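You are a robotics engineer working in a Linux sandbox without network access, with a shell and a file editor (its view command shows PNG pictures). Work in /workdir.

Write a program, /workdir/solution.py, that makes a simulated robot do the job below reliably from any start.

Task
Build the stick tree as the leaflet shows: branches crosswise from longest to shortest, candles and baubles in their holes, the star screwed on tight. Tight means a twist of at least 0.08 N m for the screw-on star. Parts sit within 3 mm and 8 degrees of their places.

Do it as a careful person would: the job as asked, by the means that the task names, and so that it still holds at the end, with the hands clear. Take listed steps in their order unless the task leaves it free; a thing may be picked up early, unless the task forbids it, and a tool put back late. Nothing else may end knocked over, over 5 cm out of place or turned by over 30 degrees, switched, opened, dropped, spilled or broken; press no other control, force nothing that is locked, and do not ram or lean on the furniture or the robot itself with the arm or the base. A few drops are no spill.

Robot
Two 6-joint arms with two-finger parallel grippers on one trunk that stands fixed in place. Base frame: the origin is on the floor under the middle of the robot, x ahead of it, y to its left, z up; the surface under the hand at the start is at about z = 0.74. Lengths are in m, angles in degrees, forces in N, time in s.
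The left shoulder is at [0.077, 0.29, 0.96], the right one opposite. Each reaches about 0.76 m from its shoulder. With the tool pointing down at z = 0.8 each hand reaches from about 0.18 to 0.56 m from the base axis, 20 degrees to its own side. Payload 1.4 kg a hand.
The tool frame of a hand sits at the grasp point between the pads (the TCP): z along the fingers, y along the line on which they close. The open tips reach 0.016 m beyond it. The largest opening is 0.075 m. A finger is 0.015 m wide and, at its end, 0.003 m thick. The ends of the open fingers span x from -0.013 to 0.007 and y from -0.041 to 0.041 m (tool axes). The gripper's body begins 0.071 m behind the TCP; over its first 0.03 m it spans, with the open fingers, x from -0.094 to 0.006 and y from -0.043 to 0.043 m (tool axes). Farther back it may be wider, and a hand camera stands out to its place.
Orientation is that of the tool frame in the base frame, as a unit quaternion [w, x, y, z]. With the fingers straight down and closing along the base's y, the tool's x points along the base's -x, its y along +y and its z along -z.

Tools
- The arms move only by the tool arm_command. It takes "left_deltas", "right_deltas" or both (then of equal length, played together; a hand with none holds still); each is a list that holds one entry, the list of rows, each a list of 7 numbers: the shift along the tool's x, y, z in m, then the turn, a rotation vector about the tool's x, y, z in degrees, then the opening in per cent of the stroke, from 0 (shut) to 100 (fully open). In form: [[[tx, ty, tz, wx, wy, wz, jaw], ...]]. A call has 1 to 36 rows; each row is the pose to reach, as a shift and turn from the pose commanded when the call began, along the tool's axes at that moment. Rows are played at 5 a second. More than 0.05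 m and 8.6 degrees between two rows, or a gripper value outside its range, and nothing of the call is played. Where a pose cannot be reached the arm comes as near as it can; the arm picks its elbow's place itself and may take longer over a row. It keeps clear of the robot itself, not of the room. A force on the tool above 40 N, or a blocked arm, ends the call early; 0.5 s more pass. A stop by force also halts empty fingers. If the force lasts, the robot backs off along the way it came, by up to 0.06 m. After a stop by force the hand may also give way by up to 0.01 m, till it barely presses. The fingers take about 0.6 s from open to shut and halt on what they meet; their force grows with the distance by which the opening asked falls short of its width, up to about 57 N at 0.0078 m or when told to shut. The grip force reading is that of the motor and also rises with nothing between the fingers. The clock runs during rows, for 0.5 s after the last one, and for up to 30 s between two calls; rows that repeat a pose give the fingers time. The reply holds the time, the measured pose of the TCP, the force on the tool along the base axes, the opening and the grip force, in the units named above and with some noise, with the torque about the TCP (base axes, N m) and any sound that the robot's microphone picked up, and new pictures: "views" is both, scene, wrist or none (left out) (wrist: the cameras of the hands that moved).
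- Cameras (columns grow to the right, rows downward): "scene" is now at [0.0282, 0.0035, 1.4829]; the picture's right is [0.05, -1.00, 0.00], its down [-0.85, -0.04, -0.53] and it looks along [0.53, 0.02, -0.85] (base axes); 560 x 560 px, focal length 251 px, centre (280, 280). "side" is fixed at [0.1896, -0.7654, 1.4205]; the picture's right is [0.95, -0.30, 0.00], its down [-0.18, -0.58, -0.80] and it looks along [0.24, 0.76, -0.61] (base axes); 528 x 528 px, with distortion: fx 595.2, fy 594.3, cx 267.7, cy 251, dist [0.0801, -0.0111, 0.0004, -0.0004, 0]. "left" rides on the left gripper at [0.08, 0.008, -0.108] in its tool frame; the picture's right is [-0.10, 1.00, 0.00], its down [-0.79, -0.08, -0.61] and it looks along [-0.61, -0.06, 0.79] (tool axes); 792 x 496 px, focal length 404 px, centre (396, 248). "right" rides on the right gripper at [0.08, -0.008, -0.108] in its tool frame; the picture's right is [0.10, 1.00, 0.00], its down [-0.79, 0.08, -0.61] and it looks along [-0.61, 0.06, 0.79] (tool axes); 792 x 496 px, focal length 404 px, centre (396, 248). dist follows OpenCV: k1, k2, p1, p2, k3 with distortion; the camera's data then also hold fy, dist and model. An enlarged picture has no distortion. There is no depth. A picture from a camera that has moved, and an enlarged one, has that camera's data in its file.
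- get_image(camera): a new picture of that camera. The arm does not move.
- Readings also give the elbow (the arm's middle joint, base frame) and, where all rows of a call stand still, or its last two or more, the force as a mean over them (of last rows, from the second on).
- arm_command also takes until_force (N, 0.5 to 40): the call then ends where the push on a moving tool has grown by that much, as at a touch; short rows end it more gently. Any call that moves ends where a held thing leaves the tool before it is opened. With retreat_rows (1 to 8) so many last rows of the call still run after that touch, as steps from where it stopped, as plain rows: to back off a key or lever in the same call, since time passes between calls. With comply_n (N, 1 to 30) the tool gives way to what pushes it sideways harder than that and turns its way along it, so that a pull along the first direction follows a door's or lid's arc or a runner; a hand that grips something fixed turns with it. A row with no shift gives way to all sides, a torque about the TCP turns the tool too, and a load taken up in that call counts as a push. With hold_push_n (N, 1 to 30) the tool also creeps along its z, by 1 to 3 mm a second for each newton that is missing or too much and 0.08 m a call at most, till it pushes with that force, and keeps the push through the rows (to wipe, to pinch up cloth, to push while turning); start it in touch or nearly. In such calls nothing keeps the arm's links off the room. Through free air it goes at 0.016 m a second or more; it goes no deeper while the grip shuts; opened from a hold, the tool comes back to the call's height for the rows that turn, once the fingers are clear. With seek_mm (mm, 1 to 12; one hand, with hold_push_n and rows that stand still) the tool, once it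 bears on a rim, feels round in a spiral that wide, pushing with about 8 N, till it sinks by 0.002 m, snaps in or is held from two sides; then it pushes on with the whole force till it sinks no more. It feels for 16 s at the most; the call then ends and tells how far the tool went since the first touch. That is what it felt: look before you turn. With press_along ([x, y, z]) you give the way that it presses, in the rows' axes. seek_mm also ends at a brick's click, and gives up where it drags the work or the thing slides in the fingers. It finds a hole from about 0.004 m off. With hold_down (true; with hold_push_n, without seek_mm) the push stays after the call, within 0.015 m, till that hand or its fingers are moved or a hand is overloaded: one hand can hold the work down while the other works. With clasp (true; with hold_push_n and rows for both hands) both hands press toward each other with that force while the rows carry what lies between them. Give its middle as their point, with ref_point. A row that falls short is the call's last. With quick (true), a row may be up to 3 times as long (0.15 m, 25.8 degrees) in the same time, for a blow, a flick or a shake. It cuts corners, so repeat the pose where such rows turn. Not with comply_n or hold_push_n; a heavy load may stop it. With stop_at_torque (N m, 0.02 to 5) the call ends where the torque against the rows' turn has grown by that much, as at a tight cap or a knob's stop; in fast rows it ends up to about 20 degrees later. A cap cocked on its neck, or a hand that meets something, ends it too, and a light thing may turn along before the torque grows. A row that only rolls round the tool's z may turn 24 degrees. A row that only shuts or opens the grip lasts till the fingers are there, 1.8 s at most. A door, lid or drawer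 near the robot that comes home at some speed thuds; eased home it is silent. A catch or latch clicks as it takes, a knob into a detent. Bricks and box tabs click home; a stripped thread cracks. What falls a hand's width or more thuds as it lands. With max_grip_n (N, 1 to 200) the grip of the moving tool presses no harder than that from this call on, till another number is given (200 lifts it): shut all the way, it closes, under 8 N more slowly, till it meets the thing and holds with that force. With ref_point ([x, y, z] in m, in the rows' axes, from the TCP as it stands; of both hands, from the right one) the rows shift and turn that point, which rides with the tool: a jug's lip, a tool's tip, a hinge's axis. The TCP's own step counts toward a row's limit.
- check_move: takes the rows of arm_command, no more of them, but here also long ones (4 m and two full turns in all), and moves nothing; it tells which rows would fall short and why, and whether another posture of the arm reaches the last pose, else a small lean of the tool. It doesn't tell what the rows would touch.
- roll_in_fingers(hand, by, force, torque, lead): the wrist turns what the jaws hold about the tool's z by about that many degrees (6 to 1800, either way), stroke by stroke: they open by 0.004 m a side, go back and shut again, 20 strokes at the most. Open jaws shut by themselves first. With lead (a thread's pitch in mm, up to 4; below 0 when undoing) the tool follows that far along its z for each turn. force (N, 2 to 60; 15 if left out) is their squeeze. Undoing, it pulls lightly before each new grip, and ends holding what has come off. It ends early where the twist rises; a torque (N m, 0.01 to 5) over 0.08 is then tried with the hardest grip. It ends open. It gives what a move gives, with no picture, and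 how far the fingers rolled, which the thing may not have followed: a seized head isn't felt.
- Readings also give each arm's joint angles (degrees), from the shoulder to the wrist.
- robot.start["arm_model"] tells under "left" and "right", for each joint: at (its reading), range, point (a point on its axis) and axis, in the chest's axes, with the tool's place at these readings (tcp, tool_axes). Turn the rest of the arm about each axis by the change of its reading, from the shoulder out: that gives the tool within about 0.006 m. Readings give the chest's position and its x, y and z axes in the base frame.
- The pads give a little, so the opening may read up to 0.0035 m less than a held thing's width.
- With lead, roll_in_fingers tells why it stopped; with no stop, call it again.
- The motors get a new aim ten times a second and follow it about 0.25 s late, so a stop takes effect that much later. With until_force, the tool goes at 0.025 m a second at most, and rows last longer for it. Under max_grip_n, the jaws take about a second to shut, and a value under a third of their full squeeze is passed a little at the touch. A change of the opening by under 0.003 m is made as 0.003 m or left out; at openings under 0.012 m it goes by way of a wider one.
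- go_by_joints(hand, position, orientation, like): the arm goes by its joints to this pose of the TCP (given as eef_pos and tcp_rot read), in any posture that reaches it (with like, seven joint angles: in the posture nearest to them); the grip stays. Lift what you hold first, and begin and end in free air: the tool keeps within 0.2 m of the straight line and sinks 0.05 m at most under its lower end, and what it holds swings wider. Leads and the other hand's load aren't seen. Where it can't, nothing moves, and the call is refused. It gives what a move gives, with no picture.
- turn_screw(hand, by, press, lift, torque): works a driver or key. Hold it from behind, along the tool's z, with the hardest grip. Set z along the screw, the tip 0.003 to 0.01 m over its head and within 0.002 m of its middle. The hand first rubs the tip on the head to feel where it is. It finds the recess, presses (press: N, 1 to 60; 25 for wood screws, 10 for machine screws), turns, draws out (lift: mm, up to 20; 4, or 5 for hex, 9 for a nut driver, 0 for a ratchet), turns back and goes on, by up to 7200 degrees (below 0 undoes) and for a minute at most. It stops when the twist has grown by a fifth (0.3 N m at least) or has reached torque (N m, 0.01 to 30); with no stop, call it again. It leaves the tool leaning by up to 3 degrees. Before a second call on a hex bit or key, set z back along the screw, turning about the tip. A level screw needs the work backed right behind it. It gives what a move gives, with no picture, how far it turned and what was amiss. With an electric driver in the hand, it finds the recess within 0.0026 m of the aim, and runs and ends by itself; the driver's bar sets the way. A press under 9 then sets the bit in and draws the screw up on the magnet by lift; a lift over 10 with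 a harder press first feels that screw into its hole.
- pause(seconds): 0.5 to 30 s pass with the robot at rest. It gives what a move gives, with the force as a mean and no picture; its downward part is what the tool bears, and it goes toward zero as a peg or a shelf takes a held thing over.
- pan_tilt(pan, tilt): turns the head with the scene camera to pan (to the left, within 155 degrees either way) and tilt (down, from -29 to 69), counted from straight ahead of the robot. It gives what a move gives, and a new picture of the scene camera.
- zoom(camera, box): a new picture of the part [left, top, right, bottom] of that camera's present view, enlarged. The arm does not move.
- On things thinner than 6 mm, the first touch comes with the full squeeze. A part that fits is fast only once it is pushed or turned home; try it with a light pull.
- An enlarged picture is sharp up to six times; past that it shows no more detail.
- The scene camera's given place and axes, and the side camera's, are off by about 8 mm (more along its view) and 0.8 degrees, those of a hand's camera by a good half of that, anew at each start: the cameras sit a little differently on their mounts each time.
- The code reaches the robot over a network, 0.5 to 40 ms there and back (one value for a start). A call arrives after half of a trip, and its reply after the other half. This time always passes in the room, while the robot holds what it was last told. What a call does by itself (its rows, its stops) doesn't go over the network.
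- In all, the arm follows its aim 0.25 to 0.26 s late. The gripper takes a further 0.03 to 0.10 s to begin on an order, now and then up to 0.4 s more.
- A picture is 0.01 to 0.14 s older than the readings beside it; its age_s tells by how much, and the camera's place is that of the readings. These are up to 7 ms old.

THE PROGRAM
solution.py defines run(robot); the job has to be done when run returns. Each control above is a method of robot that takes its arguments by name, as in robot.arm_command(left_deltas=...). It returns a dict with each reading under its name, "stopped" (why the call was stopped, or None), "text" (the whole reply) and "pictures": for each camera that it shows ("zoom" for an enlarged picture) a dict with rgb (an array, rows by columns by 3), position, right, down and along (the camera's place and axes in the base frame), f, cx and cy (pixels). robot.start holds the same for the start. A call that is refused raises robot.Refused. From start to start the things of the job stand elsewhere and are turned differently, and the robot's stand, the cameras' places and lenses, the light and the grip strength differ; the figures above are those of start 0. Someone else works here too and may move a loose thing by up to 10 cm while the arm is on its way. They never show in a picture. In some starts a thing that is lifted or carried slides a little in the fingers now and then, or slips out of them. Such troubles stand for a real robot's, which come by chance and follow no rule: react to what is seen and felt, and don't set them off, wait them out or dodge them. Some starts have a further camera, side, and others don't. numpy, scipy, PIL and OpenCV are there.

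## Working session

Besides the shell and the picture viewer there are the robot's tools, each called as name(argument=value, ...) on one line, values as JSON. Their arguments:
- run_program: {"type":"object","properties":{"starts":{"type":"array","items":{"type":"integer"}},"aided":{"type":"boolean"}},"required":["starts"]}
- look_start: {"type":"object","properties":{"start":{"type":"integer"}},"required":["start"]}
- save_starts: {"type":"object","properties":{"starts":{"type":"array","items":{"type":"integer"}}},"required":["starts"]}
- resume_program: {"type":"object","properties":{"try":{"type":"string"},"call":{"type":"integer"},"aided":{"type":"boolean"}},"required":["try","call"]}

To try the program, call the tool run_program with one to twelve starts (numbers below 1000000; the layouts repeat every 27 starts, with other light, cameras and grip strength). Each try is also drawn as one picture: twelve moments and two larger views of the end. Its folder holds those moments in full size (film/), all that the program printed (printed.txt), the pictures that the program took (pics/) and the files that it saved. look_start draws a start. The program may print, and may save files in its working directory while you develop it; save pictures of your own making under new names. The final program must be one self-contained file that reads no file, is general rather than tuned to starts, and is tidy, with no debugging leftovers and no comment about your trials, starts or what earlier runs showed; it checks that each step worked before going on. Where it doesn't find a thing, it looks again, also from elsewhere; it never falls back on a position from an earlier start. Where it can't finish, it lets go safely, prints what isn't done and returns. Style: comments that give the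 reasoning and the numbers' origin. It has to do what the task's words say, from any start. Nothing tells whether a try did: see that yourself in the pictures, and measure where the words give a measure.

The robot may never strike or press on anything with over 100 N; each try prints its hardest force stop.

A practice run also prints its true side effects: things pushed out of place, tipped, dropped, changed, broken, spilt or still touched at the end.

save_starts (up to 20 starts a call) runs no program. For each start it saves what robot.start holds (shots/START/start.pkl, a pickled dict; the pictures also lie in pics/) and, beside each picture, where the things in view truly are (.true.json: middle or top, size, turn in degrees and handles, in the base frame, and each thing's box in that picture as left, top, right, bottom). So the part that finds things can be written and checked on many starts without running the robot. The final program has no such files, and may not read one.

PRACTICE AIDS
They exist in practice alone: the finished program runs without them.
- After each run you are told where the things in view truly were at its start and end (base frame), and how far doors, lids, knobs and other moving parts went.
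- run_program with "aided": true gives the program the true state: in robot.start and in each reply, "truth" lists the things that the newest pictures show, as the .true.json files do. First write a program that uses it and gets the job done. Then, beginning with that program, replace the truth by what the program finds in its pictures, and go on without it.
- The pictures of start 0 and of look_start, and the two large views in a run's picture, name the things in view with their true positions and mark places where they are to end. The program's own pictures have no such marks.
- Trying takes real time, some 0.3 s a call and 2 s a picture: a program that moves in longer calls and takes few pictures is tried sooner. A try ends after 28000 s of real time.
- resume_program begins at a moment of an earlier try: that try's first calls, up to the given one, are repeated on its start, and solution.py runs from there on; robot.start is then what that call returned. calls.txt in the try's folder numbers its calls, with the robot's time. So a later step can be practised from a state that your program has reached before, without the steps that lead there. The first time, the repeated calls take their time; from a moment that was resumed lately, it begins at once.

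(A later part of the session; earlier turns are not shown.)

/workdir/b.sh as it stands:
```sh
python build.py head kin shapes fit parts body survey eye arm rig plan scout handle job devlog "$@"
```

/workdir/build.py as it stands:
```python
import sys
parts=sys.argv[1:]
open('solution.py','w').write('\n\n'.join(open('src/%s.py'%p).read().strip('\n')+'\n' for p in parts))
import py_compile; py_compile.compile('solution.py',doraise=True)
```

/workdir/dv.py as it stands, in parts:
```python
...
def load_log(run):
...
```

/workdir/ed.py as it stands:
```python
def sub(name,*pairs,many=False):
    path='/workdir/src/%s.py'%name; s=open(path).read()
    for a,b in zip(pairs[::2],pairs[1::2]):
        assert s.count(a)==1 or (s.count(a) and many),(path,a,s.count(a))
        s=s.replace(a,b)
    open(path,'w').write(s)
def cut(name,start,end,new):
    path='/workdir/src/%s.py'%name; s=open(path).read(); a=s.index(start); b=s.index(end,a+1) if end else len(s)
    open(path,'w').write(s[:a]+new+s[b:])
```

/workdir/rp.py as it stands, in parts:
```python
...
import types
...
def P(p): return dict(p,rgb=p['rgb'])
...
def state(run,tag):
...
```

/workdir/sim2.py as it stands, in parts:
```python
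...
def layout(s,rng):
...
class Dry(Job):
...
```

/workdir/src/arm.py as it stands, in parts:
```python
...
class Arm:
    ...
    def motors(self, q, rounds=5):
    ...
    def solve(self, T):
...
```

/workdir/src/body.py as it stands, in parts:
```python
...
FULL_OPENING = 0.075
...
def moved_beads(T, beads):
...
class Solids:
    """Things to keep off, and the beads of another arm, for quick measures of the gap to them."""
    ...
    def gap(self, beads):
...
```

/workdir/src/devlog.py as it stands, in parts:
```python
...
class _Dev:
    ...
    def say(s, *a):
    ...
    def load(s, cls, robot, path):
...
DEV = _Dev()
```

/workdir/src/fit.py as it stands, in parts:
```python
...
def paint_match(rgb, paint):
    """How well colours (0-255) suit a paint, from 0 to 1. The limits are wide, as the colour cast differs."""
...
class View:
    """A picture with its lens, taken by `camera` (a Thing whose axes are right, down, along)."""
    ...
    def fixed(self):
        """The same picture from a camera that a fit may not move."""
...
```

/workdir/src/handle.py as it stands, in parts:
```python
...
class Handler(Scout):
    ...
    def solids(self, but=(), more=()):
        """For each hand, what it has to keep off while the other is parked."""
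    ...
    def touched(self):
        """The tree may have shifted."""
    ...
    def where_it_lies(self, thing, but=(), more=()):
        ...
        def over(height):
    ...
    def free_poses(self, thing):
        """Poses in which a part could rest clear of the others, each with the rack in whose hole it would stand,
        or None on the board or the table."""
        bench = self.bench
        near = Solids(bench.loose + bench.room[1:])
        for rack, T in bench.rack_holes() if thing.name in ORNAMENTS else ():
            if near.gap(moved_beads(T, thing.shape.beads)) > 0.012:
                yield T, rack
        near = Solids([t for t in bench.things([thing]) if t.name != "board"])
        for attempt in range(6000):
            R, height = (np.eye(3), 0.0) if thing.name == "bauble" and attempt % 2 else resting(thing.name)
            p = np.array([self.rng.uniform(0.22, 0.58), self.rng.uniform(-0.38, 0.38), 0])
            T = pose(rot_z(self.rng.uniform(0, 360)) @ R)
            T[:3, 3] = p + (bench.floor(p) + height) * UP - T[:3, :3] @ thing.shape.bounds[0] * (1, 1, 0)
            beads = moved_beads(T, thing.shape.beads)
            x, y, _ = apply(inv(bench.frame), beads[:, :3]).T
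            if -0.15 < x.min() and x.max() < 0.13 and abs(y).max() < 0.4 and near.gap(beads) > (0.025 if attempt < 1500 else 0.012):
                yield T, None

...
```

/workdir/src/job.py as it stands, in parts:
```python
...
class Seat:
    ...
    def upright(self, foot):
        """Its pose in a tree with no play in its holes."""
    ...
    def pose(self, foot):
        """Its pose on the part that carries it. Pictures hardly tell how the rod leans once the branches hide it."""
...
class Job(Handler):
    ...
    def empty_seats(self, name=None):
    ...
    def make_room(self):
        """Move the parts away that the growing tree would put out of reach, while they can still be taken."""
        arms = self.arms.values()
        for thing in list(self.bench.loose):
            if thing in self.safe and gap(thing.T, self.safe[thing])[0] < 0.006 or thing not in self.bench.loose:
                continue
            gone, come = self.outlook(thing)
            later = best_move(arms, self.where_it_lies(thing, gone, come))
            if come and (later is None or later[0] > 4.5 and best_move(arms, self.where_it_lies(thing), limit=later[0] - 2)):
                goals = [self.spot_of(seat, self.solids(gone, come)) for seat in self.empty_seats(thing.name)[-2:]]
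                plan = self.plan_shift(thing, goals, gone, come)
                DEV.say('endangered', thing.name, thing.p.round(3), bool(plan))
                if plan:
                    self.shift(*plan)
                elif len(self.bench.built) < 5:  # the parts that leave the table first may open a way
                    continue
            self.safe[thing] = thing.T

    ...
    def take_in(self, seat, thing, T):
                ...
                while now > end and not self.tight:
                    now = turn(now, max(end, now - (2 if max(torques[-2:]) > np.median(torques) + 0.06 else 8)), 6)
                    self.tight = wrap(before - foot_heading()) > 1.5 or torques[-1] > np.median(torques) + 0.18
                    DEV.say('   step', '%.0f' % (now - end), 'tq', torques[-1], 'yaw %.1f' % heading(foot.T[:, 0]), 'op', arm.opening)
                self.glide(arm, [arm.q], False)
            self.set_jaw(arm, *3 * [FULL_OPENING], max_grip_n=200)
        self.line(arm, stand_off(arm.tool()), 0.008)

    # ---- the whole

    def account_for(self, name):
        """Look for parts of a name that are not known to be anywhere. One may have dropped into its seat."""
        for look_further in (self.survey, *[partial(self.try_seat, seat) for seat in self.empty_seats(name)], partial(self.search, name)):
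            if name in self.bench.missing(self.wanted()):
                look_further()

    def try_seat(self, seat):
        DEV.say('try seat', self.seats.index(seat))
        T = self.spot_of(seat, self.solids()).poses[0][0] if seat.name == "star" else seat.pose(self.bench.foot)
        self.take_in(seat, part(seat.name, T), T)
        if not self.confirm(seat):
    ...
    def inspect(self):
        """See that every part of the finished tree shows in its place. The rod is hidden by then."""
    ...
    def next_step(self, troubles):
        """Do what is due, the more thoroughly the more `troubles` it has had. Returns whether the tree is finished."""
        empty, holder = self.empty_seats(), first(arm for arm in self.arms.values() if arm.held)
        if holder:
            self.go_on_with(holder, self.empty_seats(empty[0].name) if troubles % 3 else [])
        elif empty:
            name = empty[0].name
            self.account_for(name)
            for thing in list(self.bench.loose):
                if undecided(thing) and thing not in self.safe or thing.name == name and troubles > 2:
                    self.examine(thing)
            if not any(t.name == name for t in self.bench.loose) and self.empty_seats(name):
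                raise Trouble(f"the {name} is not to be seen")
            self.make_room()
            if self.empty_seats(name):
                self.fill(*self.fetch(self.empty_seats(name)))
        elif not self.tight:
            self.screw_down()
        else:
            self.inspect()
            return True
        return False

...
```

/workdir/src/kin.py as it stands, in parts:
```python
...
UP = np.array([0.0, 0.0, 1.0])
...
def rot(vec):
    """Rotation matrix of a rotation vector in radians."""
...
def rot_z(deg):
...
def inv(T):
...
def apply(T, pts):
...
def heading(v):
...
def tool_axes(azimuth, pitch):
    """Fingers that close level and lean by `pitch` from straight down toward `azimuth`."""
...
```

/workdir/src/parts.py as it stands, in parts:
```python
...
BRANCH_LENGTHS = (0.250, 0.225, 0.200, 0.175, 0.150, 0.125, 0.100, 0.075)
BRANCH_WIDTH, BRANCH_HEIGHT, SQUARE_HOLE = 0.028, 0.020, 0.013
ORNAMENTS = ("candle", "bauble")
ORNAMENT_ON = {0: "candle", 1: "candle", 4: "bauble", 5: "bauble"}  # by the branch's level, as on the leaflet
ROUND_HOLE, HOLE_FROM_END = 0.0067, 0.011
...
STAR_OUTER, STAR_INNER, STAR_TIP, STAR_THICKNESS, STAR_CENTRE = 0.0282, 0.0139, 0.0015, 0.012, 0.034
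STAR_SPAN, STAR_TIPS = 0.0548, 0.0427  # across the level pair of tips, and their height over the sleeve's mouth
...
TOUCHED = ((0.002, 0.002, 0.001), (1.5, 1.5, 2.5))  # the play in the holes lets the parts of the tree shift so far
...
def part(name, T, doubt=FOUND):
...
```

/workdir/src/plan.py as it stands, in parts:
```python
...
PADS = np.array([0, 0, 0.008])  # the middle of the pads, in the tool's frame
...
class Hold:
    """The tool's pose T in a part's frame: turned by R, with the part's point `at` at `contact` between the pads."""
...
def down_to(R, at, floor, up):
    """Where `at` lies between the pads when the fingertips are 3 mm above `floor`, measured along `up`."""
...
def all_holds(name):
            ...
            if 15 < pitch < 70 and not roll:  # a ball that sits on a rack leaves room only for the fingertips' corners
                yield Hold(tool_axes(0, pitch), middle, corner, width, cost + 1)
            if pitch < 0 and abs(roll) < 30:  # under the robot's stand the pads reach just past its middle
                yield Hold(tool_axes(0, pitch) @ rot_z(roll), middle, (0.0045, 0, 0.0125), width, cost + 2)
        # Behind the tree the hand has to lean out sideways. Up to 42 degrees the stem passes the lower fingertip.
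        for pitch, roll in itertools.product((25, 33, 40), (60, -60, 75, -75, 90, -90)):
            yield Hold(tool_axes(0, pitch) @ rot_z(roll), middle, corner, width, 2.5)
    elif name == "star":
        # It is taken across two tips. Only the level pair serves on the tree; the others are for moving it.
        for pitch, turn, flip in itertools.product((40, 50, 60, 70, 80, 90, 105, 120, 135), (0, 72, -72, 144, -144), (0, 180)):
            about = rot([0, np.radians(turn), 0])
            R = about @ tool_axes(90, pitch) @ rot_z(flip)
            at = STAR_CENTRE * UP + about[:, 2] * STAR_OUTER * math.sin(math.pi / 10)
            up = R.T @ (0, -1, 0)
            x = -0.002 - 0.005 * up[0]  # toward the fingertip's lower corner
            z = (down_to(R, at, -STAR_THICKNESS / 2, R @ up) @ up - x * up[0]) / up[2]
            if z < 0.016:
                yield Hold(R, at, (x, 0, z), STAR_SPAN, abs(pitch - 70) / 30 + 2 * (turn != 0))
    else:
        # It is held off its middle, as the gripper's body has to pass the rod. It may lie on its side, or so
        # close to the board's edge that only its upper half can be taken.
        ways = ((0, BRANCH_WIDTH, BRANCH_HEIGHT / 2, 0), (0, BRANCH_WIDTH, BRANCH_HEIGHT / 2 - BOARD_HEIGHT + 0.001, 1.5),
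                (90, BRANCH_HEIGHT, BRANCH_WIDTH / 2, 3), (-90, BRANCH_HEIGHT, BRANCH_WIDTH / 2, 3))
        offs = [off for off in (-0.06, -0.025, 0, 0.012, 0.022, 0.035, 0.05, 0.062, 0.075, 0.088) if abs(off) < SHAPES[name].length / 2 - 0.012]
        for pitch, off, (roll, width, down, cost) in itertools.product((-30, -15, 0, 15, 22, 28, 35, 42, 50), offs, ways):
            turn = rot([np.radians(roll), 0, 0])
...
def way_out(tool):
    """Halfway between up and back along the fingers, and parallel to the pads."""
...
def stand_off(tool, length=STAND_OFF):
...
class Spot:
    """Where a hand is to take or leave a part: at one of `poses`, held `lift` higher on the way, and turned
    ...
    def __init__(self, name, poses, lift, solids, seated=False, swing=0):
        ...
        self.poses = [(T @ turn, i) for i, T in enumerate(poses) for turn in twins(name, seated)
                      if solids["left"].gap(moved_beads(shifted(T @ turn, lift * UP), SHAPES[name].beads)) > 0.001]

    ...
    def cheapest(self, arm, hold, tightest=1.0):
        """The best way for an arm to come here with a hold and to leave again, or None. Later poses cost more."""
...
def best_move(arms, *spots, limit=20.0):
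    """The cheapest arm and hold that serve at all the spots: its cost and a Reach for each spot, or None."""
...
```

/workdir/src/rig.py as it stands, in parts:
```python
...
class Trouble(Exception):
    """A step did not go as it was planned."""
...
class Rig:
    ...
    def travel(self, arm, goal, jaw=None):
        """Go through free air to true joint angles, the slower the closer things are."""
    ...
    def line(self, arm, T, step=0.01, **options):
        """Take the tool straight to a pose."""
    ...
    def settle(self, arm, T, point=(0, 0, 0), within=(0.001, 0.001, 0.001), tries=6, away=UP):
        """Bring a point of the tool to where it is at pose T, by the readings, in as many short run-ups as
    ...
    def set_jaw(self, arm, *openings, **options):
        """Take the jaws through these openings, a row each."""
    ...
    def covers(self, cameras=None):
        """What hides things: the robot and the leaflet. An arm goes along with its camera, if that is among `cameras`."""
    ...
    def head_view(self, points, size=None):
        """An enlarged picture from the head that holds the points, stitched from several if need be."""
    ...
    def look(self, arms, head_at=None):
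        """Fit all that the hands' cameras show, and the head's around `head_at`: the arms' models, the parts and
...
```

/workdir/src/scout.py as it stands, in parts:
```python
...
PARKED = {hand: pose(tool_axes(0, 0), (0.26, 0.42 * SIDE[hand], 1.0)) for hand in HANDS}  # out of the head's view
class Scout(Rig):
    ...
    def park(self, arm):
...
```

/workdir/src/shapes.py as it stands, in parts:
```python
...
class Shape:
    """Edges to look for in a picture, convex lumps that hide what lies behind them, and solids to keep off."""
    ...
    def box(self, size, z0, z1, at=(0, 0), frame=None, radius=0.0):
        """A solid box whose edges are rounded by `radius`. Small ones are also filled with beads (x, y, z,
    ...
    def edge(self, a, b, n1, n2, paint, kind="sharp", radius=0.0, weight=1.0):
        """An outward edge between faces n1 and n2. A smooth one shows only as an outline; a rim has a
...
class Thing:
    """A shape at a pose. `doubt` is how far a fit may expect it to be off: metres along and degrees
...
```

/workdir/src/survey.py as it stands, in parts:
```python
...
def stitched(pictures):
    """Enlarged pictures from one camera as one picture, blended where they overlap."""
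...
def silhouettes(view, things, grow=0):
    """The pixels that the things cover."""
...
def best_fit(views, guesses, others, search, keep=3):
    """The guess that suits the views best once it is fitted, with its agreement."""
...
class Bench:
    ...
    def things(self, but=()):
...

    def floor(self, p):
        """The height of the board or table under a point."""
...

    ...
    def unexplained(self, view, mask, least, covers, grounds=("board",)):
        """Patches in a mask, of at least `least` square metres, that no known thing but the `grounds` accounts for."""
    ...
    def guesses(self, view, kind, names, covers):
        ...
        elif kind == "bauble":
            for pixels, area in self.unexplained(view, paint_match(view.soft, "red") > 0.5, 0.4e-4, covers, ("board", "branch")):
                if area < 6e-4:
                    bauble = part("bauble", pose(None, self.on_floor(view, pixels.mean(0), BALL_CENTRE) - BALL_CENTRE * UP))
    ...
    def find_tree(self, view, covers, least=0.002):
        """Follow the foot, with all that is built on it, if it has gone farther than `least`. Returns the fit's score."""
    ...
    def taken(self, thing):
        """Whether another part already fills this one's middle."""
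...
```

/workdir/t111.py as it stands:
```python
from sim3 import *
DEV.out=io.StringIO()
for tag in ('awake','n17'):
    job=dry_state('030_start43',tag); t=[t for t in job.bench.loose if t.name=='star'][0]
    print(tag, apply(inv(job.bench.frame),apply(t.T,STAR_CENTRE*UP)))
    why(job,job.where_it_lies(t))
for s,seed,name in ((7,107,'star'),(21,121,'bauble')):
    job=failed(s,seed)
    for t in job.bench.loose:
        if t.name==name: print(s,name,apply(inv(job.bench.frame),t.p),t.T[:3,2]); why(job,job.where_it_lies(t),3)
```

```bash
cd /workdir && export OMP_NUM_THREADS=1 && python - <<'EOF'
from ed import *
sub('job','''    # ---- the whole

    def account_for(self, name):
        """Look for parts of a name that are not known to be anywhere. One may have dropped into its seat."""
''','''    def twists(self):
        """Measure with the head by how many degrees each branch stands turned on the foot."""
        for arm in self.arms.values():
            self.park(arm)
        foot, seats = self.bench.foot, self.seats[1:1 + len(BRANCH_LENGTHS)]
        view = self.head_view(np.vstack([apply(t.T, t.shape.corners[0]) for t in [foot] + [seat.thing for seat in seats]])).fixed()
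        for seat in 2 * seats[::-1]:  # each hides parts of the others
            if seat is seats[-1]:
                self.bench.find_tree(view, self.covers(), 0)
            guesses = [part(seat.name, seat.upright(foot) @ pose(rot_z(twist)), TOUCHED) for twist in np.arange(-10.5, 5, 1.5)]
            seat.thing.T = best_fit([view], guesses, self.bench.things([seat.thing]), 0.003, 2)[0].T
            self.touched()
        return {seat: heading((inv(seat.upright(foot)) @ seat.thing.T)[:, 0]) for seat in seats}

    def turn_branch(self, seat, twist):
        """Shut a hand slowly on the place where a branch's end is to be, so that one finger pushes it there."""
        spot = Spot(seat.name, [seat.upright(self.bench.foot) @ pose(rot_z(twist))], 0, self.solids([seat.thing]))
        end, found = (0.009 - seat.thing.shape.length / 2, 0, 0), []
        for arm, pitch in itertools.product(self.arms.values(), (40, 50, 60, 70)):
            shut, wide = (spot.cheapest(arm, Hold(tool_axes(0, pitch), end, PADS, width, 0)) for width in (BRANCH_WIDTH, FULL_OPENING))
            if shut and wide and shut.T is wide.T:
                found.append((shut.cost + wide.cost, shut))
        if not found:
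            raise Trouble(f"there is no way to turn the {seat.name}")
        reach = min(found, key=lambda f: f[0])[1]
        arm, on_foot = reach.arm, inv(self.bench.foot.T) @ reach.T @ reach.hold.T
        DEV.say('turn', seat.name, twist, arm.hand, np.round([f[0] for f in found], 1), reach.play, reach.hold.T[:3, 2].round(2))
        self.travel(arm, arm.solve(stand_off(self.bench.foot.T @ on_foot)), FULL_OPENING)
        self.look([arm])
        tool = self.bench.foot.T @ on_foot
        self.line(arm, stand_off(tool, 0.005), 0.007)
        miss = self.settle(arm, tool, PADS, (0.001, 0.001, 0.002), 6, way_out(tool))
        DEV.say('at end', (miss * 1000).round(1))
        if np.linalg.norm(miss) < 0.004:
            self.set_jaw(arm, *np.linspace(FULL_OPENING, BRANCH_WIDTH + 0.002, 11), *2 * [BRANCH_WIDTH - 0.002])
        self.set_jaw(arm, *3 * [FULL_OPENING])
        self.line(arm, stand_off(arm.tool()), 0.008)

    def straighten(self, rounds):
        """Tightening drags the branches round by the play of the square holes, some 6 degrees. Those whose ornaments
        are over 2 mm out of line are turned back, the lowest first, as it takes the others along."""
        aims, twists = {}, self.twists()
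        DEV.say('twists', np.round(list(twists.values()), 1))
        for _ in range(rounds):
            askew = [seat.on for seat in self.seats if seat.name in ORNAMENTS and abs(np.radians(twists[seat.on]) * seat.local[0, 3]) > 0.002]
            if not askew:
                break
            seat = min(askew, key=self.seats.index)
            aims[seat] = np.clip(aims[seat] - twists[seat], -2, 2) if seat in aims else 0.4  # the upper ones have gone a little farther
            self.turn_branch(seat, aims[seat])
            twists = self.twists()
            DEV.say('twists', np.round(list(twists.values()), 1))

    # ---- the whole

    def account_for(self, name):
        """Look for parts of a name that are not known to be anywhere. One may have dropped into its seat, where
        from afar it seems to lie loose."""
        for seat, thing in itertools.product(self.empty_seats(name), list(self.bench.loose)):
            if thing.name == name and not seat.thing and gap(thing.T, seat.pose(self.bench.foot))[0] < 0.04:
                self.bench.loose.remove(thing)
                self.try_seat(seat)
''',
'''        else:
            self.inspect()
''','''        else:
            self.straighten(5 if troubles < 2 else 0)
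            self.inspect()
''',
'''            if come and (later is None or later[0] > 4.5 and best_move(arms, self.where_it_lies(thing), limit=later[0] - 2)):
''','''            roofed = thing.name.startswith("branch") and Solids([self.bench.crown()]).gap(moved_beads(thing.T, thing.shape.beads)) < 0.005
            if come and (roofed or later is None or later[0] > 4.5 and best_move(arms, self.where_it_lies(thing), limit=later[0] - 2)):
''',
'''        """Move the parts away that the growing tree would put out of reach, while they can still be taken."""''',
'''        """Move the parts away that the growing tree would put out of reach, while they can still be taken,
        and branches that it would roof over."""''')
sub('plan','''                      if solids["left"].gap(''','''                      if not lift or solids["left"].gap(''',
'''(40, 50, 60, 70, 80, 90, 105, 120, 135), (0, 72''','''(30, 40, 50, 60, 70, 80, 90, 105, 120, 135, 143, 150), (0, 72''')
sub('handle','''        near = Solids([t for t in bench.things([thing]) if t.name != "board"])''','''        near = Solids([t for t in bench.things([thing]) if t.name != "board"] + [bench.crown()])''')
sub('survey','''    def floor(self, p):''','''    def crown(self):
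        """The room that the finished tree's branches take, down to the board."""
        s = Shape().box((BRANCH_WIDTH, BRANCH_LENGTHS[0]), 0, 0.1).box((BRANCH_LENGTHS[1], BRANCH_WIDTH), 0, 0.1)
        return Thing(s, self.foot.T)

    def floor(self, p):''',
'''            for pixels, area in self.unexplained(view, paint_match(view.soft, "red") > 0.5, 0.4e-4, covers, ("board", "branch")):
''','''            # The brown of the racks may pass for a dull red.
            red = (paint_match(view.soft, "red") > 0.5) & (~silhouettes(view, self.fixed[:3], 2) | (view.soft[..., 0] > 2 * view.soft[..., 1] + 30))
            for pixels, area in self.unexplained(view, red, 0.4e-4, covers, ("board", "branch", "rack", "holder")):
''')
EOF
python t113.py 2>&1 | grep -v "^\[\[\|^ \[" | cut -c1-200; cat > t117.py <<'EOF'
from rp import *
import time
for run,tag,ns in (('030_start48','n18',(944,958,964)),('030_start43','n17',(762,765,))):
    L=load_log(run); print([e[0] for e in L if e[1]=='zoom' and e[0]>min(ns)-10][:24])
    for n in ns:
        job=state(run,tag); n=max(e[0] for e in L if e[1]=='zoom' and e[0]<=n)
        Z=[e[3]['pictures']['zoom'] for e in L if e[1]=='zoom' and n-3<e[0]<=n]
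        pic=stitched([P(z) for z in Z]); job.park=lambda a:None; job.head_view=lambda *a:View(pic,job.head)
        for a in job.arms.values(): a.read=a.motors(a.solve(PARKED[a.hand]))
        t0=time.time(); tw=job.twists(); print(run,n,np.round(list(tw.values()),1),'foot %.1f'%heading(job.bench.foot.T[:,0]),'frame %.1f'%heading(job.bench.frame[:,0]),'%.0f s'%(time.time()-t0))
EOF
python t117.py; python t111.py | cut -c1-200 | head -12
```

```text
10 [ 0.5181 -0.2814  0.7507] 0.9999957700767377 0.16623827264885116 [ 0.5185 -0.2815  0.7508] False
10 [ 0.4871 -0.2619  0.7507] 0.8196811423769435 0.7185482214529024 [ 0.4885 -0.2609  0.7506] False
[(array([ 0.4876, -0.2694,  0.769 ]), np.float64(1.6239820007502745e-05))]
518 [ 0.5181 -0.2814  0.7507] 0.9999956905093339 0.16623016182668804 [ 0.5185 -0.2815  0.7508] False
518 [ 0.4865 -0.2633  0.7506] 0.8219985666066881 0.7218713671745568 [ 0.4861 -0.2637  0.7505] False
[(array([ 0.339 , -0.5722,  0.76  ]), np.float64(0.02003578236882097)), (array([ 0.4879, -0.2691,  0.769 ]), np.float64(2.5379058170512517e-05)), (array([0.643 , 0.2092, 0.76  ]), np.float64(1.8266538
750 [ 0.5181 -0.2814  0.7507] 0.9999957517663937 0.16623635726609615 [ 0.5185 -0.2815  0.7508] False
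750 [ 0.4845 -0.2722  0.7507] 0.8142347121625692 0.7763610632213467 [ 0.4848 -0.2732  0.7506] False
[(array([ 0.4878, -0.2693,  0.769 ]), np.float64(2.5379944436640925e-05)), (array([0.643 , 0.2092, 0.76  ]), np.float64(1.826653878283746e-05))]
[939, 940, 941, 942, 943, 944, 954, 955, 956, 957, 958, 959, 960, 961, 962, 963, 964, 965, 966, 967, 968, 969, 970, 971]
030_start48 944 [-4.3 -6.2 -5.8 -5.9 -6.2 -6.4 -5.8 -5.9] foot -1.8 frame -0.1 1 s
030_start48 958 [-4.3 -5.  -5.8 -5.9 -6.1 -6.5 -5.8 -5.6] foot -1.9 frame -0.1 1 s
030_start48 964 [-4.3 -6.3 -5.8 -5.9 -6.1 -5.9 -5.8 -5. ] foot -1.9 frame -0.1 1 s
[760, 761, 762, 763, 764, 765, 766, 767, 768, 773, 774, 775, 780, 781, 782, 783, 784, 785, 807, 808, 809, 810, 811, 812]
030_start43 762 [ 0.4  0.1  0.2  0.2 -0.3  0.7 -0.4  0. ] foot -0.8 frame -0.9 1 s
030_start43 765 [ 0.5  0.1  0.3  1.2 -0.3  1.3 -0.4  0. ] foot -0.8 frame -0.9 1 s
awake [ 0.1683 -0.0544  0.0017]
   right az  23 p 43 ytilt  7 room 29 hc 4.4 rank 0 [  1. -10.  35.] g/need 1.26 at0 gap 0.0025 [  3. -30.  14.] [ 0.618 -0.029  0.744] [ 27.  65.  36. -73.   3.  -7.]
   right az  23 p 50 ytilt  7 room 43 hc 4.7 rank 0 [ 1. -9. 35.] g/need 0.39 at0 gap 0.0023 [  83.   -8. -115.] [ 0.473 -0.071  0.77 ] [ 27.  61.  21. -89.   2.  -8.]
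   right az  59 p 47 ytilt 12 room 0 hc 1.0 rank 0 [ -0. -10.  52.] g/need -1.15 at0 gap -0.0058 [  30.   -4. -118.] [ 0.553 -0.121  0.821] [ 20.  75.  56. -53.  35.  24.]
   right az -12 p 47 ytilt -0 room 23 hc 3.3 rank 0 [18. -9. 40.] g/need -1.25 at0 gap -0.0072 [  83.   -8. -115.] [0.443 0.02  0.781] [ 35.  68.  41. -63. -33. -36.]
   left az -47 p 43 ytilt -8 room 16 hc 4.4 rank 0 [  1. -10.  34.] g/need -1.47 at1 gap -0.0101 [ -44.   -0. -166.] [0.554 0.084 0.953] [-24.  72.  49. -62. -21. -12.]
   right az  59 p 57 ytilt 12 room 35 hc 1.3 rank 0 [-0. -9. 53.] g/need -2.20 at0 gap -0.0127 [  83.   -8. -115.] [ 0.525 -0.148  0.755] [ 18.  70.  30. -84.  40.  19.]
n17 [ 0.1692 -0.054   0.0017]
   right az  24 p 44 ytilt  7 room 30 hc 4.4 rank 0 [  1. -10.  35.] g/need 0.94 at1 gap 0.0054 [  83.   -8. -115.] [ 0.466 -0.086  0.828] [ 27.  65.  35. -74.   4.  -6.]
   right az  24 p 50 ytilt  7 room 44 hc 4.7 rank 0 [ 1. -9. 35.] g/need 0.05 at1 gap 0.0003 [  83.   -8. -115.] [ 0.46  -0.086  0.809] [ 27.  60.  21. -90.   3.  -7.]
   right az  61 p 47 ytilt 12 room -1 hc 1.0 rank 0 [ -0. -10.  52.] g/need -0.44 at0 gap -0.0026 [  83.   -8. -115.] [ 0.535 -0.15   0.78 ] [ 20.  76.  57. -52.  36.  26.]
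   left az -46 p 44 ytilt -7 room 19 hc 4.4 rank 0 [  1. -10.  34.] g/need -2.14 at0 gap -0.0146 [ -44.   -0. -166.] [0.558 0.067 0.911] [-25.  70.  45. -65. -19. -11.]
```

```bash
cd /workdir && export OMP_NUM_THREADS=1 && python - <<'EOF'
from ed import *
sub('job','''            guesses = [part(seat.name, seat.upright(foot) @ pose(rot_z(twist)), TOUCHED) for twist in np.arange(-10.5, 5, 1.5)]
''','''            doubt = 0.0003 * self.seats.index(seat), (0.5, 0.5, 2.5)  # the rod leans in its socket
            guesses = [part(seat.name, seat.upright(foot) @ pose(rot_z(twist)), doubt) for twist in np.arange(-10.5, 5, 1.5)]
''')
cut('plan','''        # It is taken across two tips.''','''    else:
        # It is held off''','''        # It is taken across two tips. Only the level pair serves on the tree; the others are for moving it, and so
        # is a hold on its upper third, beside the board's edge.
        pitches = 30, 40, 50, 60, 70, 80, 90, 105, 120, 135, 143, 150
        for pitch, turn, flip, high in itertools.product(pitches, (0, 72, -72, 144, -144), (0, 180), (0, 0.004)):
            about = rot([0, np.radians(turn), 0])
            R = about @ tool_axes(90, pitch) @ rot_z(flip)
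            at = (0, -high, STAR_CENTRE) + about[:, 2] * STAR_OUTER * math.sin(math.pi / 10)
            up = R.T @ (0, -1, 0)
            x = -0.002 - 0.005 * up[0]  # toward the fingertip's lower corner
            z = (down_to(R, at, high - STAR_THICKNESS / 2, R @ up) @ up - x * up[0]) / up[2]
            if z < 0.016:
                yield Hold(R, at, (x, 0, z), STAR_SPAN, abs(pitch - 70) / 30 + 2 * (turn != 0) + 1000 * high, not high)
''')
EOF
python t117.py | grep start; python t111.py | cut -c1-200 | sed -n '15,18p'; sed -n 1,61p sim2.py
```

```text
030_start48 944 [-4.1 -5.5 -5.5 -5.8 -6.  -6.4 -6.2 -5.7] foot -1.8 frame -0.1 1 s
030_start48 958 [-4.1 -5.4 -5.5 -5.9 -6.  -6.4 -6.2 -5.6] foot -1.9 frame -0.1 1 s
030_start48 964 [-4.  -5.  -5.4 -5.8 -5.9 -6.3 -6.1 -5.6] foot -1.9 frame -0.1 1 s
030_start43 762 [ 0.5  0.   0.1  0.1 -0.5  1.2 -0.3  0. ] foot -0.8 frame -0.9 1 s
030_start43 765 [ 0.5  0.   0.1  0.2 -0.4  1.2 -0.3  0. ] foot -0.8 frame -0.9 1 s
7 star [ 0.2032 -0.282  -0.001 ] [-0.8627  0.5058  0.    ]
   right az 114 p 10 ytilt -0 room 2 hc 6.3 rank 0 [ -7. -17.  24.] g/need 0.50 at0 gap 0.0010 [-2. 30. 14.] [ 0.549 -0.334  0.752] [ -2.  69.  56.  -9.   9. 116.]
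   right az -66 p 30 ytilt  0 room 38 hc 7.7 rank 0 [ -1. -17.  32.] g/need 0.00 at0 gap 0.0000 [  3. -30.  14.] [ 0.548 -0.332  0.751] [  4.  54.  25. -40. -28. -68.]
   right az  78 p  0 ytilt -0 room 0 hc 6.7 rank 0 [  6. -17.  36.] g/need 0.00 at0 gap 0.0000 [-7. 30. 14.] [ 0.547 -0.295  0.751] [  4.  73.  63. -10.   0.  74.]
"""offline: the planning logic alone, on the saved layouts"""
from rp import *
import time, io
def layout(s,rng):
    T={}
    for c in ('scene','left','right','side'):
        try: d=json.load(open(f'shots/{s}/pics/000_{c}.true.json'))
        except: continue
        for t in d['things']: T[(t['name'],tuple(t['centre']))]=t
    T=list(T.values()); rod=[t for t in T if 'rod' in t['name']][0]
    F=pose(None,np.array([*rod['centre'][:2],0.749])-[0.125,0.075,0]); b=Bench(F); b.room.append(leaflet_card(F@{**pickle.load(open('tmp/cards.pkl','rb')),23:pose(None,(.25,.2,-.009)),25:pose(None,(.24,.2,-.009))}[s%27]))
    b.loose.append(part('rod',b.fixed[0].T.copy()))
    for i in (0,1,6,7): b.loose.append(part('candle',b.rack_holes()[i][1]))
    for t in T:
        c=np.array(t['centre'])
        if 'branch' in t['name']:
            k=int(np.argmin(abs(np.array(BRANCH_LENGTHS)-t['size'][0]))); R=rot_z(t['yaw'])
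            if t['tilt']>1: R=max((R@rot(np.radians(t['tilt'])*np.array([np.cos(a),np.sin(a),0])) for a in np.radians(np.arange(0,360,3))),key=lambda R:Solids([b.fixed[3],b.room[0]]).gap(moved_beads(pose(R,c),SHAPES['branch %d'%(k+1)].beads)))
            b.loose.append(part('branch %d'%(k+1),pose(R,c)))
        if 'bauble' in t['name']:
            R,h=resting('bauble') if t['tilt']>30 else (np.eye(3),0)
            R=rot_z(rng.uniform(0,360))@R; p=c-R[:,2]*0.0155; p[2]=b.floor(c)+h
            b.loose.append(part('bauble',pose(R,p)))
    for name in b.missing(KIT): b.loose.append(scatter(b,name,rng,name=='bauble'))
    return b
def scatter(b,name,rng,stand=False,near=None):
    while True:
        R,h=(np.eye(3),0) if stand else resting(name)
        R=rot_z(rng.uniform(0,360))@R
        p=b.frame[:3,3]+(rng.uniform(-.17,.18),rng.uniform(-.4,.4),0) if near is None else near+(*rng.uniform(-.07,.07,2),0)
        p[2]=b.floor(p)+h
        t=part(name,pose(R,p-R@SHAPES[name].bounds[0]*(1,1,0))); B=moved_beads(t.T,t.shape.beads)
        if len({b.floor(x) for x in B[:,:3]})==1 and 0.23<p[0]<0.58 and Solids([x for x in b.things() if x.name!='board']).gap(B)>0.01: return t
class Dry(Job):
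    def __init__(s,start,bench):
        s.robot=types.SimpleNamespace(start=start,Refused=KeyError); Job.__init__(s,s.robot); s.bench=bench; s.notes=[]
    def pick(s,thing,reach):
        s.bench.loose.remove(thing); reach.arm.held=thing; reach.arm.grip=inv(reach.hold.T); reach.arm.opening=reach.hold.width-0.001
    def put_down(s,arm,T,rack):
        t=arm.held; r=s.resting_spot(t,T,rack).cheapest(arm,s.present_hold(arm),MEASURED); assert r
        arm.held=None; t.T=r.T if not rack else pose(r.T[:3,:3],T[:3,3]); t.T=pose(t.T[:3,:3],T[:3,3]); s.bench.loose.append(t); s.notes.append('mv:'+t.name.replace('branch ','b')+('R' if rack else ''))
    def fill(s,arm,seat):
        r=s.spot_of(seat,s.solids()).cheapest(arm,s.present_hold(arm),MEASURED); assert r
        if r.cost>4: s.notes.append('%d:%.0f'%(s.seats.index(seat),r.cost))
        t,arm.held=arm.held,None; s.take_in(seat,t,seat.pose(s.bench.foot))
def dry(s,seed,mess=0):
    rng=np.random.default_rng(seed); job=Dry(pickle.load(open(f'shots/{s}/start.pkl','rb')),layout(s,rng)); t0=time.time(); worst=0
    try:
        while job.empty_seats():
            t1=time.time(); name=job.empty_seats()[0].name
            if rng.random()<mess and name!='rod':
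                t=[t for t in job.bench.loose if t.name==name][0]; job.bench.loose.remove(t)
                job.bench.loose.append(scatter(job.bench,name,rng,near=t.p.copy())); job.notes.append('!'+name.replace('branch ','b'))
            job.make_room(); job.fill(*job.fetch(job.empty_seats(name))); worst=max(worst,time.time()-t1)
        res='ok'
    except Trouble as t:
        res='FAIL %s %s'%(t,[(x.p-job.bench.foot.p).round(3).tolist()+[round(heading(x.T[:,2] if x.T[2,2]<.8 else x.T[:,0]))] for x in job.bench.loose if x.name==name]); pickle.dump((s,job.bench.frame,[(x.name,x.T) for x in job.bench.loose],[x.thing is not None for x in job.seats]),open('tmp/fail_%d_%d.pkl'%(s,seed),'wb'))
    print(s,job.bench.foot.p[:2].round(2),res,' '.join(job.notes),'%.0f s (%.0f)'%(time.time()-t0,worst),flush=True)
if __name__=='__main__':
    DEV.out=io.StringIO()
    for s in eval(sys.argv[1]): dry(s,s+int(sys.argv[2]),float(sys.argv[3]))
```

```bash
cd /workdir && export OMP_NUM_THREADS=1 && python - <<'EOF'
from ed import *
cut('plan','''        # It is taken across two tips.''','''    else:
        # It is held off''','''        # It is taken across two tips. Only the level pair serves on the tree; the others are for moving it.
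        pitches = 30, 40, 50, 60, 70, 80, 90, 105, 120, 135, 143, 150
        for pitch, turn, flip in itertools.product(pitches, (0, 72, -72, 144, -144), (0, 180)):
            about = rot([0, np.radians(turn), 0])
            R = about @ tool_axes(90, pitch) @ rot_z(flip)
            at = STAR_CENTRE * UP + about[:, 2] * STAR_OUTER * math.sin(math.pi / 10)
            up = R.T @ (0, -1, 0)
            x = -0.002 - 0.005 * up[0]  # toward the fingertip's lower corner
            z = (down_to(R, at, -STAR_THICKNESS / 2, R @ up) @ up - x * up[0]) / up[2]
            if z < 0.016:
                yield Hold(R, at, (x, 0, z), STAR_SPAN, abs(pitch - 70) / 30 + 2 * (turn != 0))
''')
EOF
cat > t118.py <<'EOF'
from sim2 import *
class Stop(Exception): pass
for s in (0,3,5,6,18,19,23,26):
    job=Dry(pickle.load(open(f'shots/{s}/start.pkl','rb')),layout(s,np.random.default_rng(0))); job.bench.loose=[]
    for seat in job.seats: job.take_in(seat,part(seat.name,seat.pose(job.bench.foot)),seat.pose(job.bench.foot))
    def travel(arm,q,jaw=None): raise Stop()
    job.travel=travel; print(s,job.bench.foot.p)
    for k,tw in ((1,-6),(2,-1.5),(5,-2.5),(6,-2.5)):
        for seat in job.seats[1:9]: seat.thing.T=seat.upright(job.bench.foot)@pose(rot_z(tw if job.seats.index(seat)>=k else 0))
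        job.touched()
        try: job.turn_branch(job.seats[k],0.4)
        except Stop: pass
        except Trouble as t: print('   ',t)
EOF
python t118.py; timeout 400 python sim3.py awake 030_start43 030_start40
```

```text
0 [0.449 0.    0.749]
    there is no way to turn the branch 1
[0] turn branch 2 0.4 right [5. 5.] 0.008 [ 0.64  0.   -0.77]
[0] turn branch 5 0.4 left [3.8 4.6 5.  7.2 5.3 5.  7.3] 0.008 [ 0.64  0.   -0.77]
[0] turn branch 6 0.4 right [4.9 3.5 3.3 3.9 4.2 3.3 3.3 3.9] 0.008 [ 0.77  0.   -0.64]
3 [0.449 0.05  0.749]
    there is no way to turn the branch 1
[0] turn branch 2 0.4 left [4.9 5.1] 0.008 [ 0.64  0.   -0.77]
[0] turn branch 5 0.4 left [3.9 4.8 5.3 8.3 5.  4.7 6.2] 0.008 [ 0.64  0.   -0.77]
[0] turn branch 6 0.4 left [4.8 3.4 3.1 3.6 4.4 3.4 3.5 4.2] 0.008 [ 0.87  0.   -0.5 ]
5 [0.399 0.05  0.749]
    there is no way to turn the branch 1
    there is no way to turn the branch 2
[0] turn branch 5 0.4 left [3.7 4.7 5.2 8.1 5.1 4.5 5.8] 0.008 [ 0.64  0.   -0.77]
[0] turn branch 6 0.4 right [5.1 3.8 3.8 4.4 3.5 4.1] 0.008 [ 0.77  0.   -0.64]
6 [ 0.399 -0.1    0.749]
    there is no way to turn the branch 1
    there is no way to turn the branch 2
[0] turn branch 5 0.4 left [3.5 4.3 4.2 5.  5.5 9.4] 0.008 [ 0.64  0.   -0.77]
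[0] turn branch 6 0.4 right [5.5 3.9 4.3 4.1 3.2 3.5 8.3] 0.008 [ 0.77  0.   -0.64]
18 [ 0.499 -0.05   0.749]
    there is no way to turn the branch 1
[0] turn branch 2 0.4 right [4.3 2.6 2.8 3.4 4.2 2.4 2.4 2.8] 0.008 [ 0.77  0.   -0.64]
[0] turn branch 5 0.4 left [4.2 4.8 4.9 6.5 5.5 8.6] 0.008 [ 0.64  0.   -0.77]
[0] turn branch 6 0.4 right [5.  3.4 3.3 3.8 4.1 3.1 2.9 3.3] 0.008 [ 0.87  0.   -0.5 ]
19 [0.499 0.    0.749]
    there is no way to turn the branch 1
[0] turn branch 2 0.4 right [4.2 2.5 2.6 3.1 4.2 2.5 2.6 3. ] 0.008 [ 0.77  0.   -0.64]
[0] turn branch 5 0.4 left [4.2 4.9 5.2 7.5 5.5 5.2 7.7] 0.008 [ 0.64  0.   -0.77]
[0] turn branch 6 0.4 right [4.7 3.3 3.1 3.6 4.3 3.2 3.1 3.5] 0.008 [ 0.87  0.   -0.5 ]
23 [0.349 0.05  0.749]
    there is no way to turn the branch 1
    there is no way to turn the branch 2
[0] turn branch 5 0.4 left [3.6 4.6 5.1 8.  4.3 5.4] 0.008 [ 0.64  0.   -0.77]
[0] turn branch 6 0.4 right [5.5 4.3 4.5 3.7] 0.008 [ 0.77  0.   -0.64]
26 [ 0.449 -0.05   0.749]
    there is no way to turn the branch 1
[0] turn branch 2 0.4 right [5.1 4.9] 0.008 [ 0.64  0.   -0.77]
[0] turn branch 5 0.4 left [3.8 4.5 4.6 6.1 5.3 8.4] 0.008 [ 0.64  0.   -0.77]
[0] turn branch 6 0.4 right [5.  3.6 3.5 4.3 4.1 3.1 3.1 3.5] 0.008 [ 0.87  0.   -0.5 ]
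030_start43 ok mv:star 9:5 13:6 22 s
030_start40 ok mv:b8 mv:b2 mv:star mv:b4 mv:b1 5:6 none 40 s
```

```bash
cd /workdir && export OMP_NUM_THREADS=1 && python - <<'EOF'
from ed import *
cut('job','''    def turn_branch(self''','''        arm, on_foot =''','''    def turn_branch(self, seat, twist):
        """Shut a hand slowly on the place where a branch's end is to be, so that one finger pushes it there.
        Returns whether a hand has room for that."""
        foot, ornaments = self.bench.foot, [s for s in self.seats if s.name in ORNAMENTS]
        straight = self.solids([seat.thing] + [s.thing for s in ornaments], [part(s.name, s.upright(foot)) for s in ornaments])
        before, after = (Spot(seat.name, [seat.upright(foot) @ pose(rot_z(twist))], 0, solids) for solids in (self.solids([seat.thing]), straight))
        end, found = (0.009 - seat.thing.shape.length / 2, 0, 0), []
        for arm, pitch in itertools.product(self.arms.values(), (40, 50, 60, 70)):
            wide = before.cheapest(arm, Hold(tool_axes(0, pitch), end, PADS, FULL_OPENING, 0))
            shut = after.cheapest(arm, Hold(tool_axes(0, pitch), end, PADS, BRANCH_WIDTH, 0))
            if wide and shut and np.allclose(wide.T, shut.T):
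                found.append((wide.cost + shut.cost, shut))
        if not found:
            return False
        reach = min(found, key=lambda f: f[0])[1]
''')
cut('job','''        arm, on_foot =''','''    # ---- the whole''','''        arm, on_foot = reach.arm, inv(foot.T) @ reach.T @ reach.hold.T
        DEV.say('turn', seat.name, twist, arm.hand, np.round([f[0] for f in found], 1), reach.play, reach.hold.T[:3, 2].round(2))
        self.travel(arm, arm.solve(stand_off(foot.T @ on_foot)), FULL_OPENING)
        self.look([arm])
        tool = foot.T @ on_foot
        self.line(arm, stand_off(tool, 0.005), 0.007)
        miss = self.settle(arm, tool, PADS, (0.001, 0.001, 0.002), 6, way_out(tool))
        DEV.say('at end', (miss * 1000).round(1))
        if np.linalg.norm(miss) < 0.004:
            self.set_jaw(arm, *np.linspace(FULL_OPENING, BRANCH_WIDTH + 0.002, 11), *2 * [BRANCH_WIDTH - 0.002])
            self.set_jaw(arm, *3 * [FULL_OPENING])
        self.line(arm, stand_off(arm.tool()), 0.008)
        return True

    def straighten(self, tries):
        """Tightening drags the branches round by the play of the square holes, some 6 degrees. Where ornaments are
        over 2 mm out of line, their branch is turned back, the lowest first, as it takes the others along."""
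        def stray(pair, turn=0):
            return max(abs(np.radians(twists[seat] + turn)) * (seat.thing.shape.length / 2 - HOLE_FROM_END) for seat in pair)

        twists, seats = self.twists(), [self.seats[1 + level] for level in ORNAMENT_ON]
        DEV.say('twists', np.round(list(twists.values()), 1))
        for i, seat in enumerate(seats):
            pair, short = seats[i:i + 2], 0
            for _ in range(tries):
                turn = min(np.arange(-5, 10, 0.1), key=partial(stray, pair))
                aim = twists[seat] + turn + short
                if stray(pair) < 0.002 or abs(turn) < 0.5 or not self.turn_branch(seat, aim):
                    break
                twists = self.twists()
                short = np.clip(aim - twists[seat], -1.5, 1.5)  # the hand gives way a little
                DEV.say('twists', np.round(list(twists.values()), 1), 'foot %.1f' % heading(self.bench.foot.T[:, 0]))

''')
EOF
sed -i 's/try: job.turn_branch(job.seats\[k\],0.4)/try: print("   no",k,job.turn_branch(job.seats[k],0.4))/' t118.py; python t118.py | grep -v "branch [56]"; sh b.sh xa; python undef.py | grep undefined; (timeout 4000 python sim2.py "range(27)" 200 0.15 > tmp/sim2_200.txt 2>&1 &) 
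```

```text
0 [0.449 0.    0.749]
[0] turn branch 1 0.4 left [2.7 3.6 7.  2.7 3.7 7.1] 0.008 [ 0.77  0.   -0.64]
[0] turn branch 2 0.4 right [5. 5.] 0.008 [ 0.64  0.   -0.77]
3 [0.449 0.05  0.749]
[0] turn branch 1 0.4 right [2.9 3.9 7.7 2.6 3.4 6. ] 0.008 [ 0.77  0.   -0.64]
[0] turn branch 2 0.4 left [4.9 5.1] 0.008 [ 0.64  0.   -0.77]
5 [0.399 0.05  0.749]
[0] turn branch 1 0.4 right [2.8 3.8 7.8 2.5 3.2 5.7] 0.008 [ 0.77  0.   -0.64]
   no 2 False
6 [ 0.399 -0.1    0.749]
[0] turn branch 1 0.4 left [2.4 2.8 4.4 3.1 5.3] 0.008 [ 0.77  0.   -0.64]
   no 2 False
18 [ 0.499 -0.05   0.749]
[0] turn branch 1 0.4 left [2.8 3.5 6.2 3.  4.  7.8] 0.008 [ 0.77  0.   -0.64]
[0] turn branch 2 0.4 right [4.3 2.3 2.6 3.2 4.2 2.1 2.2 2.6] 0.008 [ 0.77  0.   -0.64]
19 [0.499 0.    0.749]
[0] turn branch 1 0.4 left [2.8 3.8 7.2 2.9 3.8 7.3] 0.008 [ 0.77  0.   -0.64]
[0] turn branch 2 0.4 right [4.2 2.2 2.4 2.9 4.2 2.2 2.4 2.8] 0.008 [ 0.77  0.   -0.64]
23 [0.349 0.05  0.749]
[0] turn branch 1 0.4 right [2.8 3.8 8.3 2.4 3.  5.3] 0.008 [ 0.77  0.   -0.64]
   no 2 False
26 [ 0.449 -0.05   0.749]
[0] turn branch 1 0.4 left [2.6 3.3 5.9 2.9 3.9 7.8] 0.008 [ 0.77  0.   -0.64]
[0] turn branch 2 0.4 right [5.1 4.9] 0.008 [ 0.64  0.   -0.77]
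```

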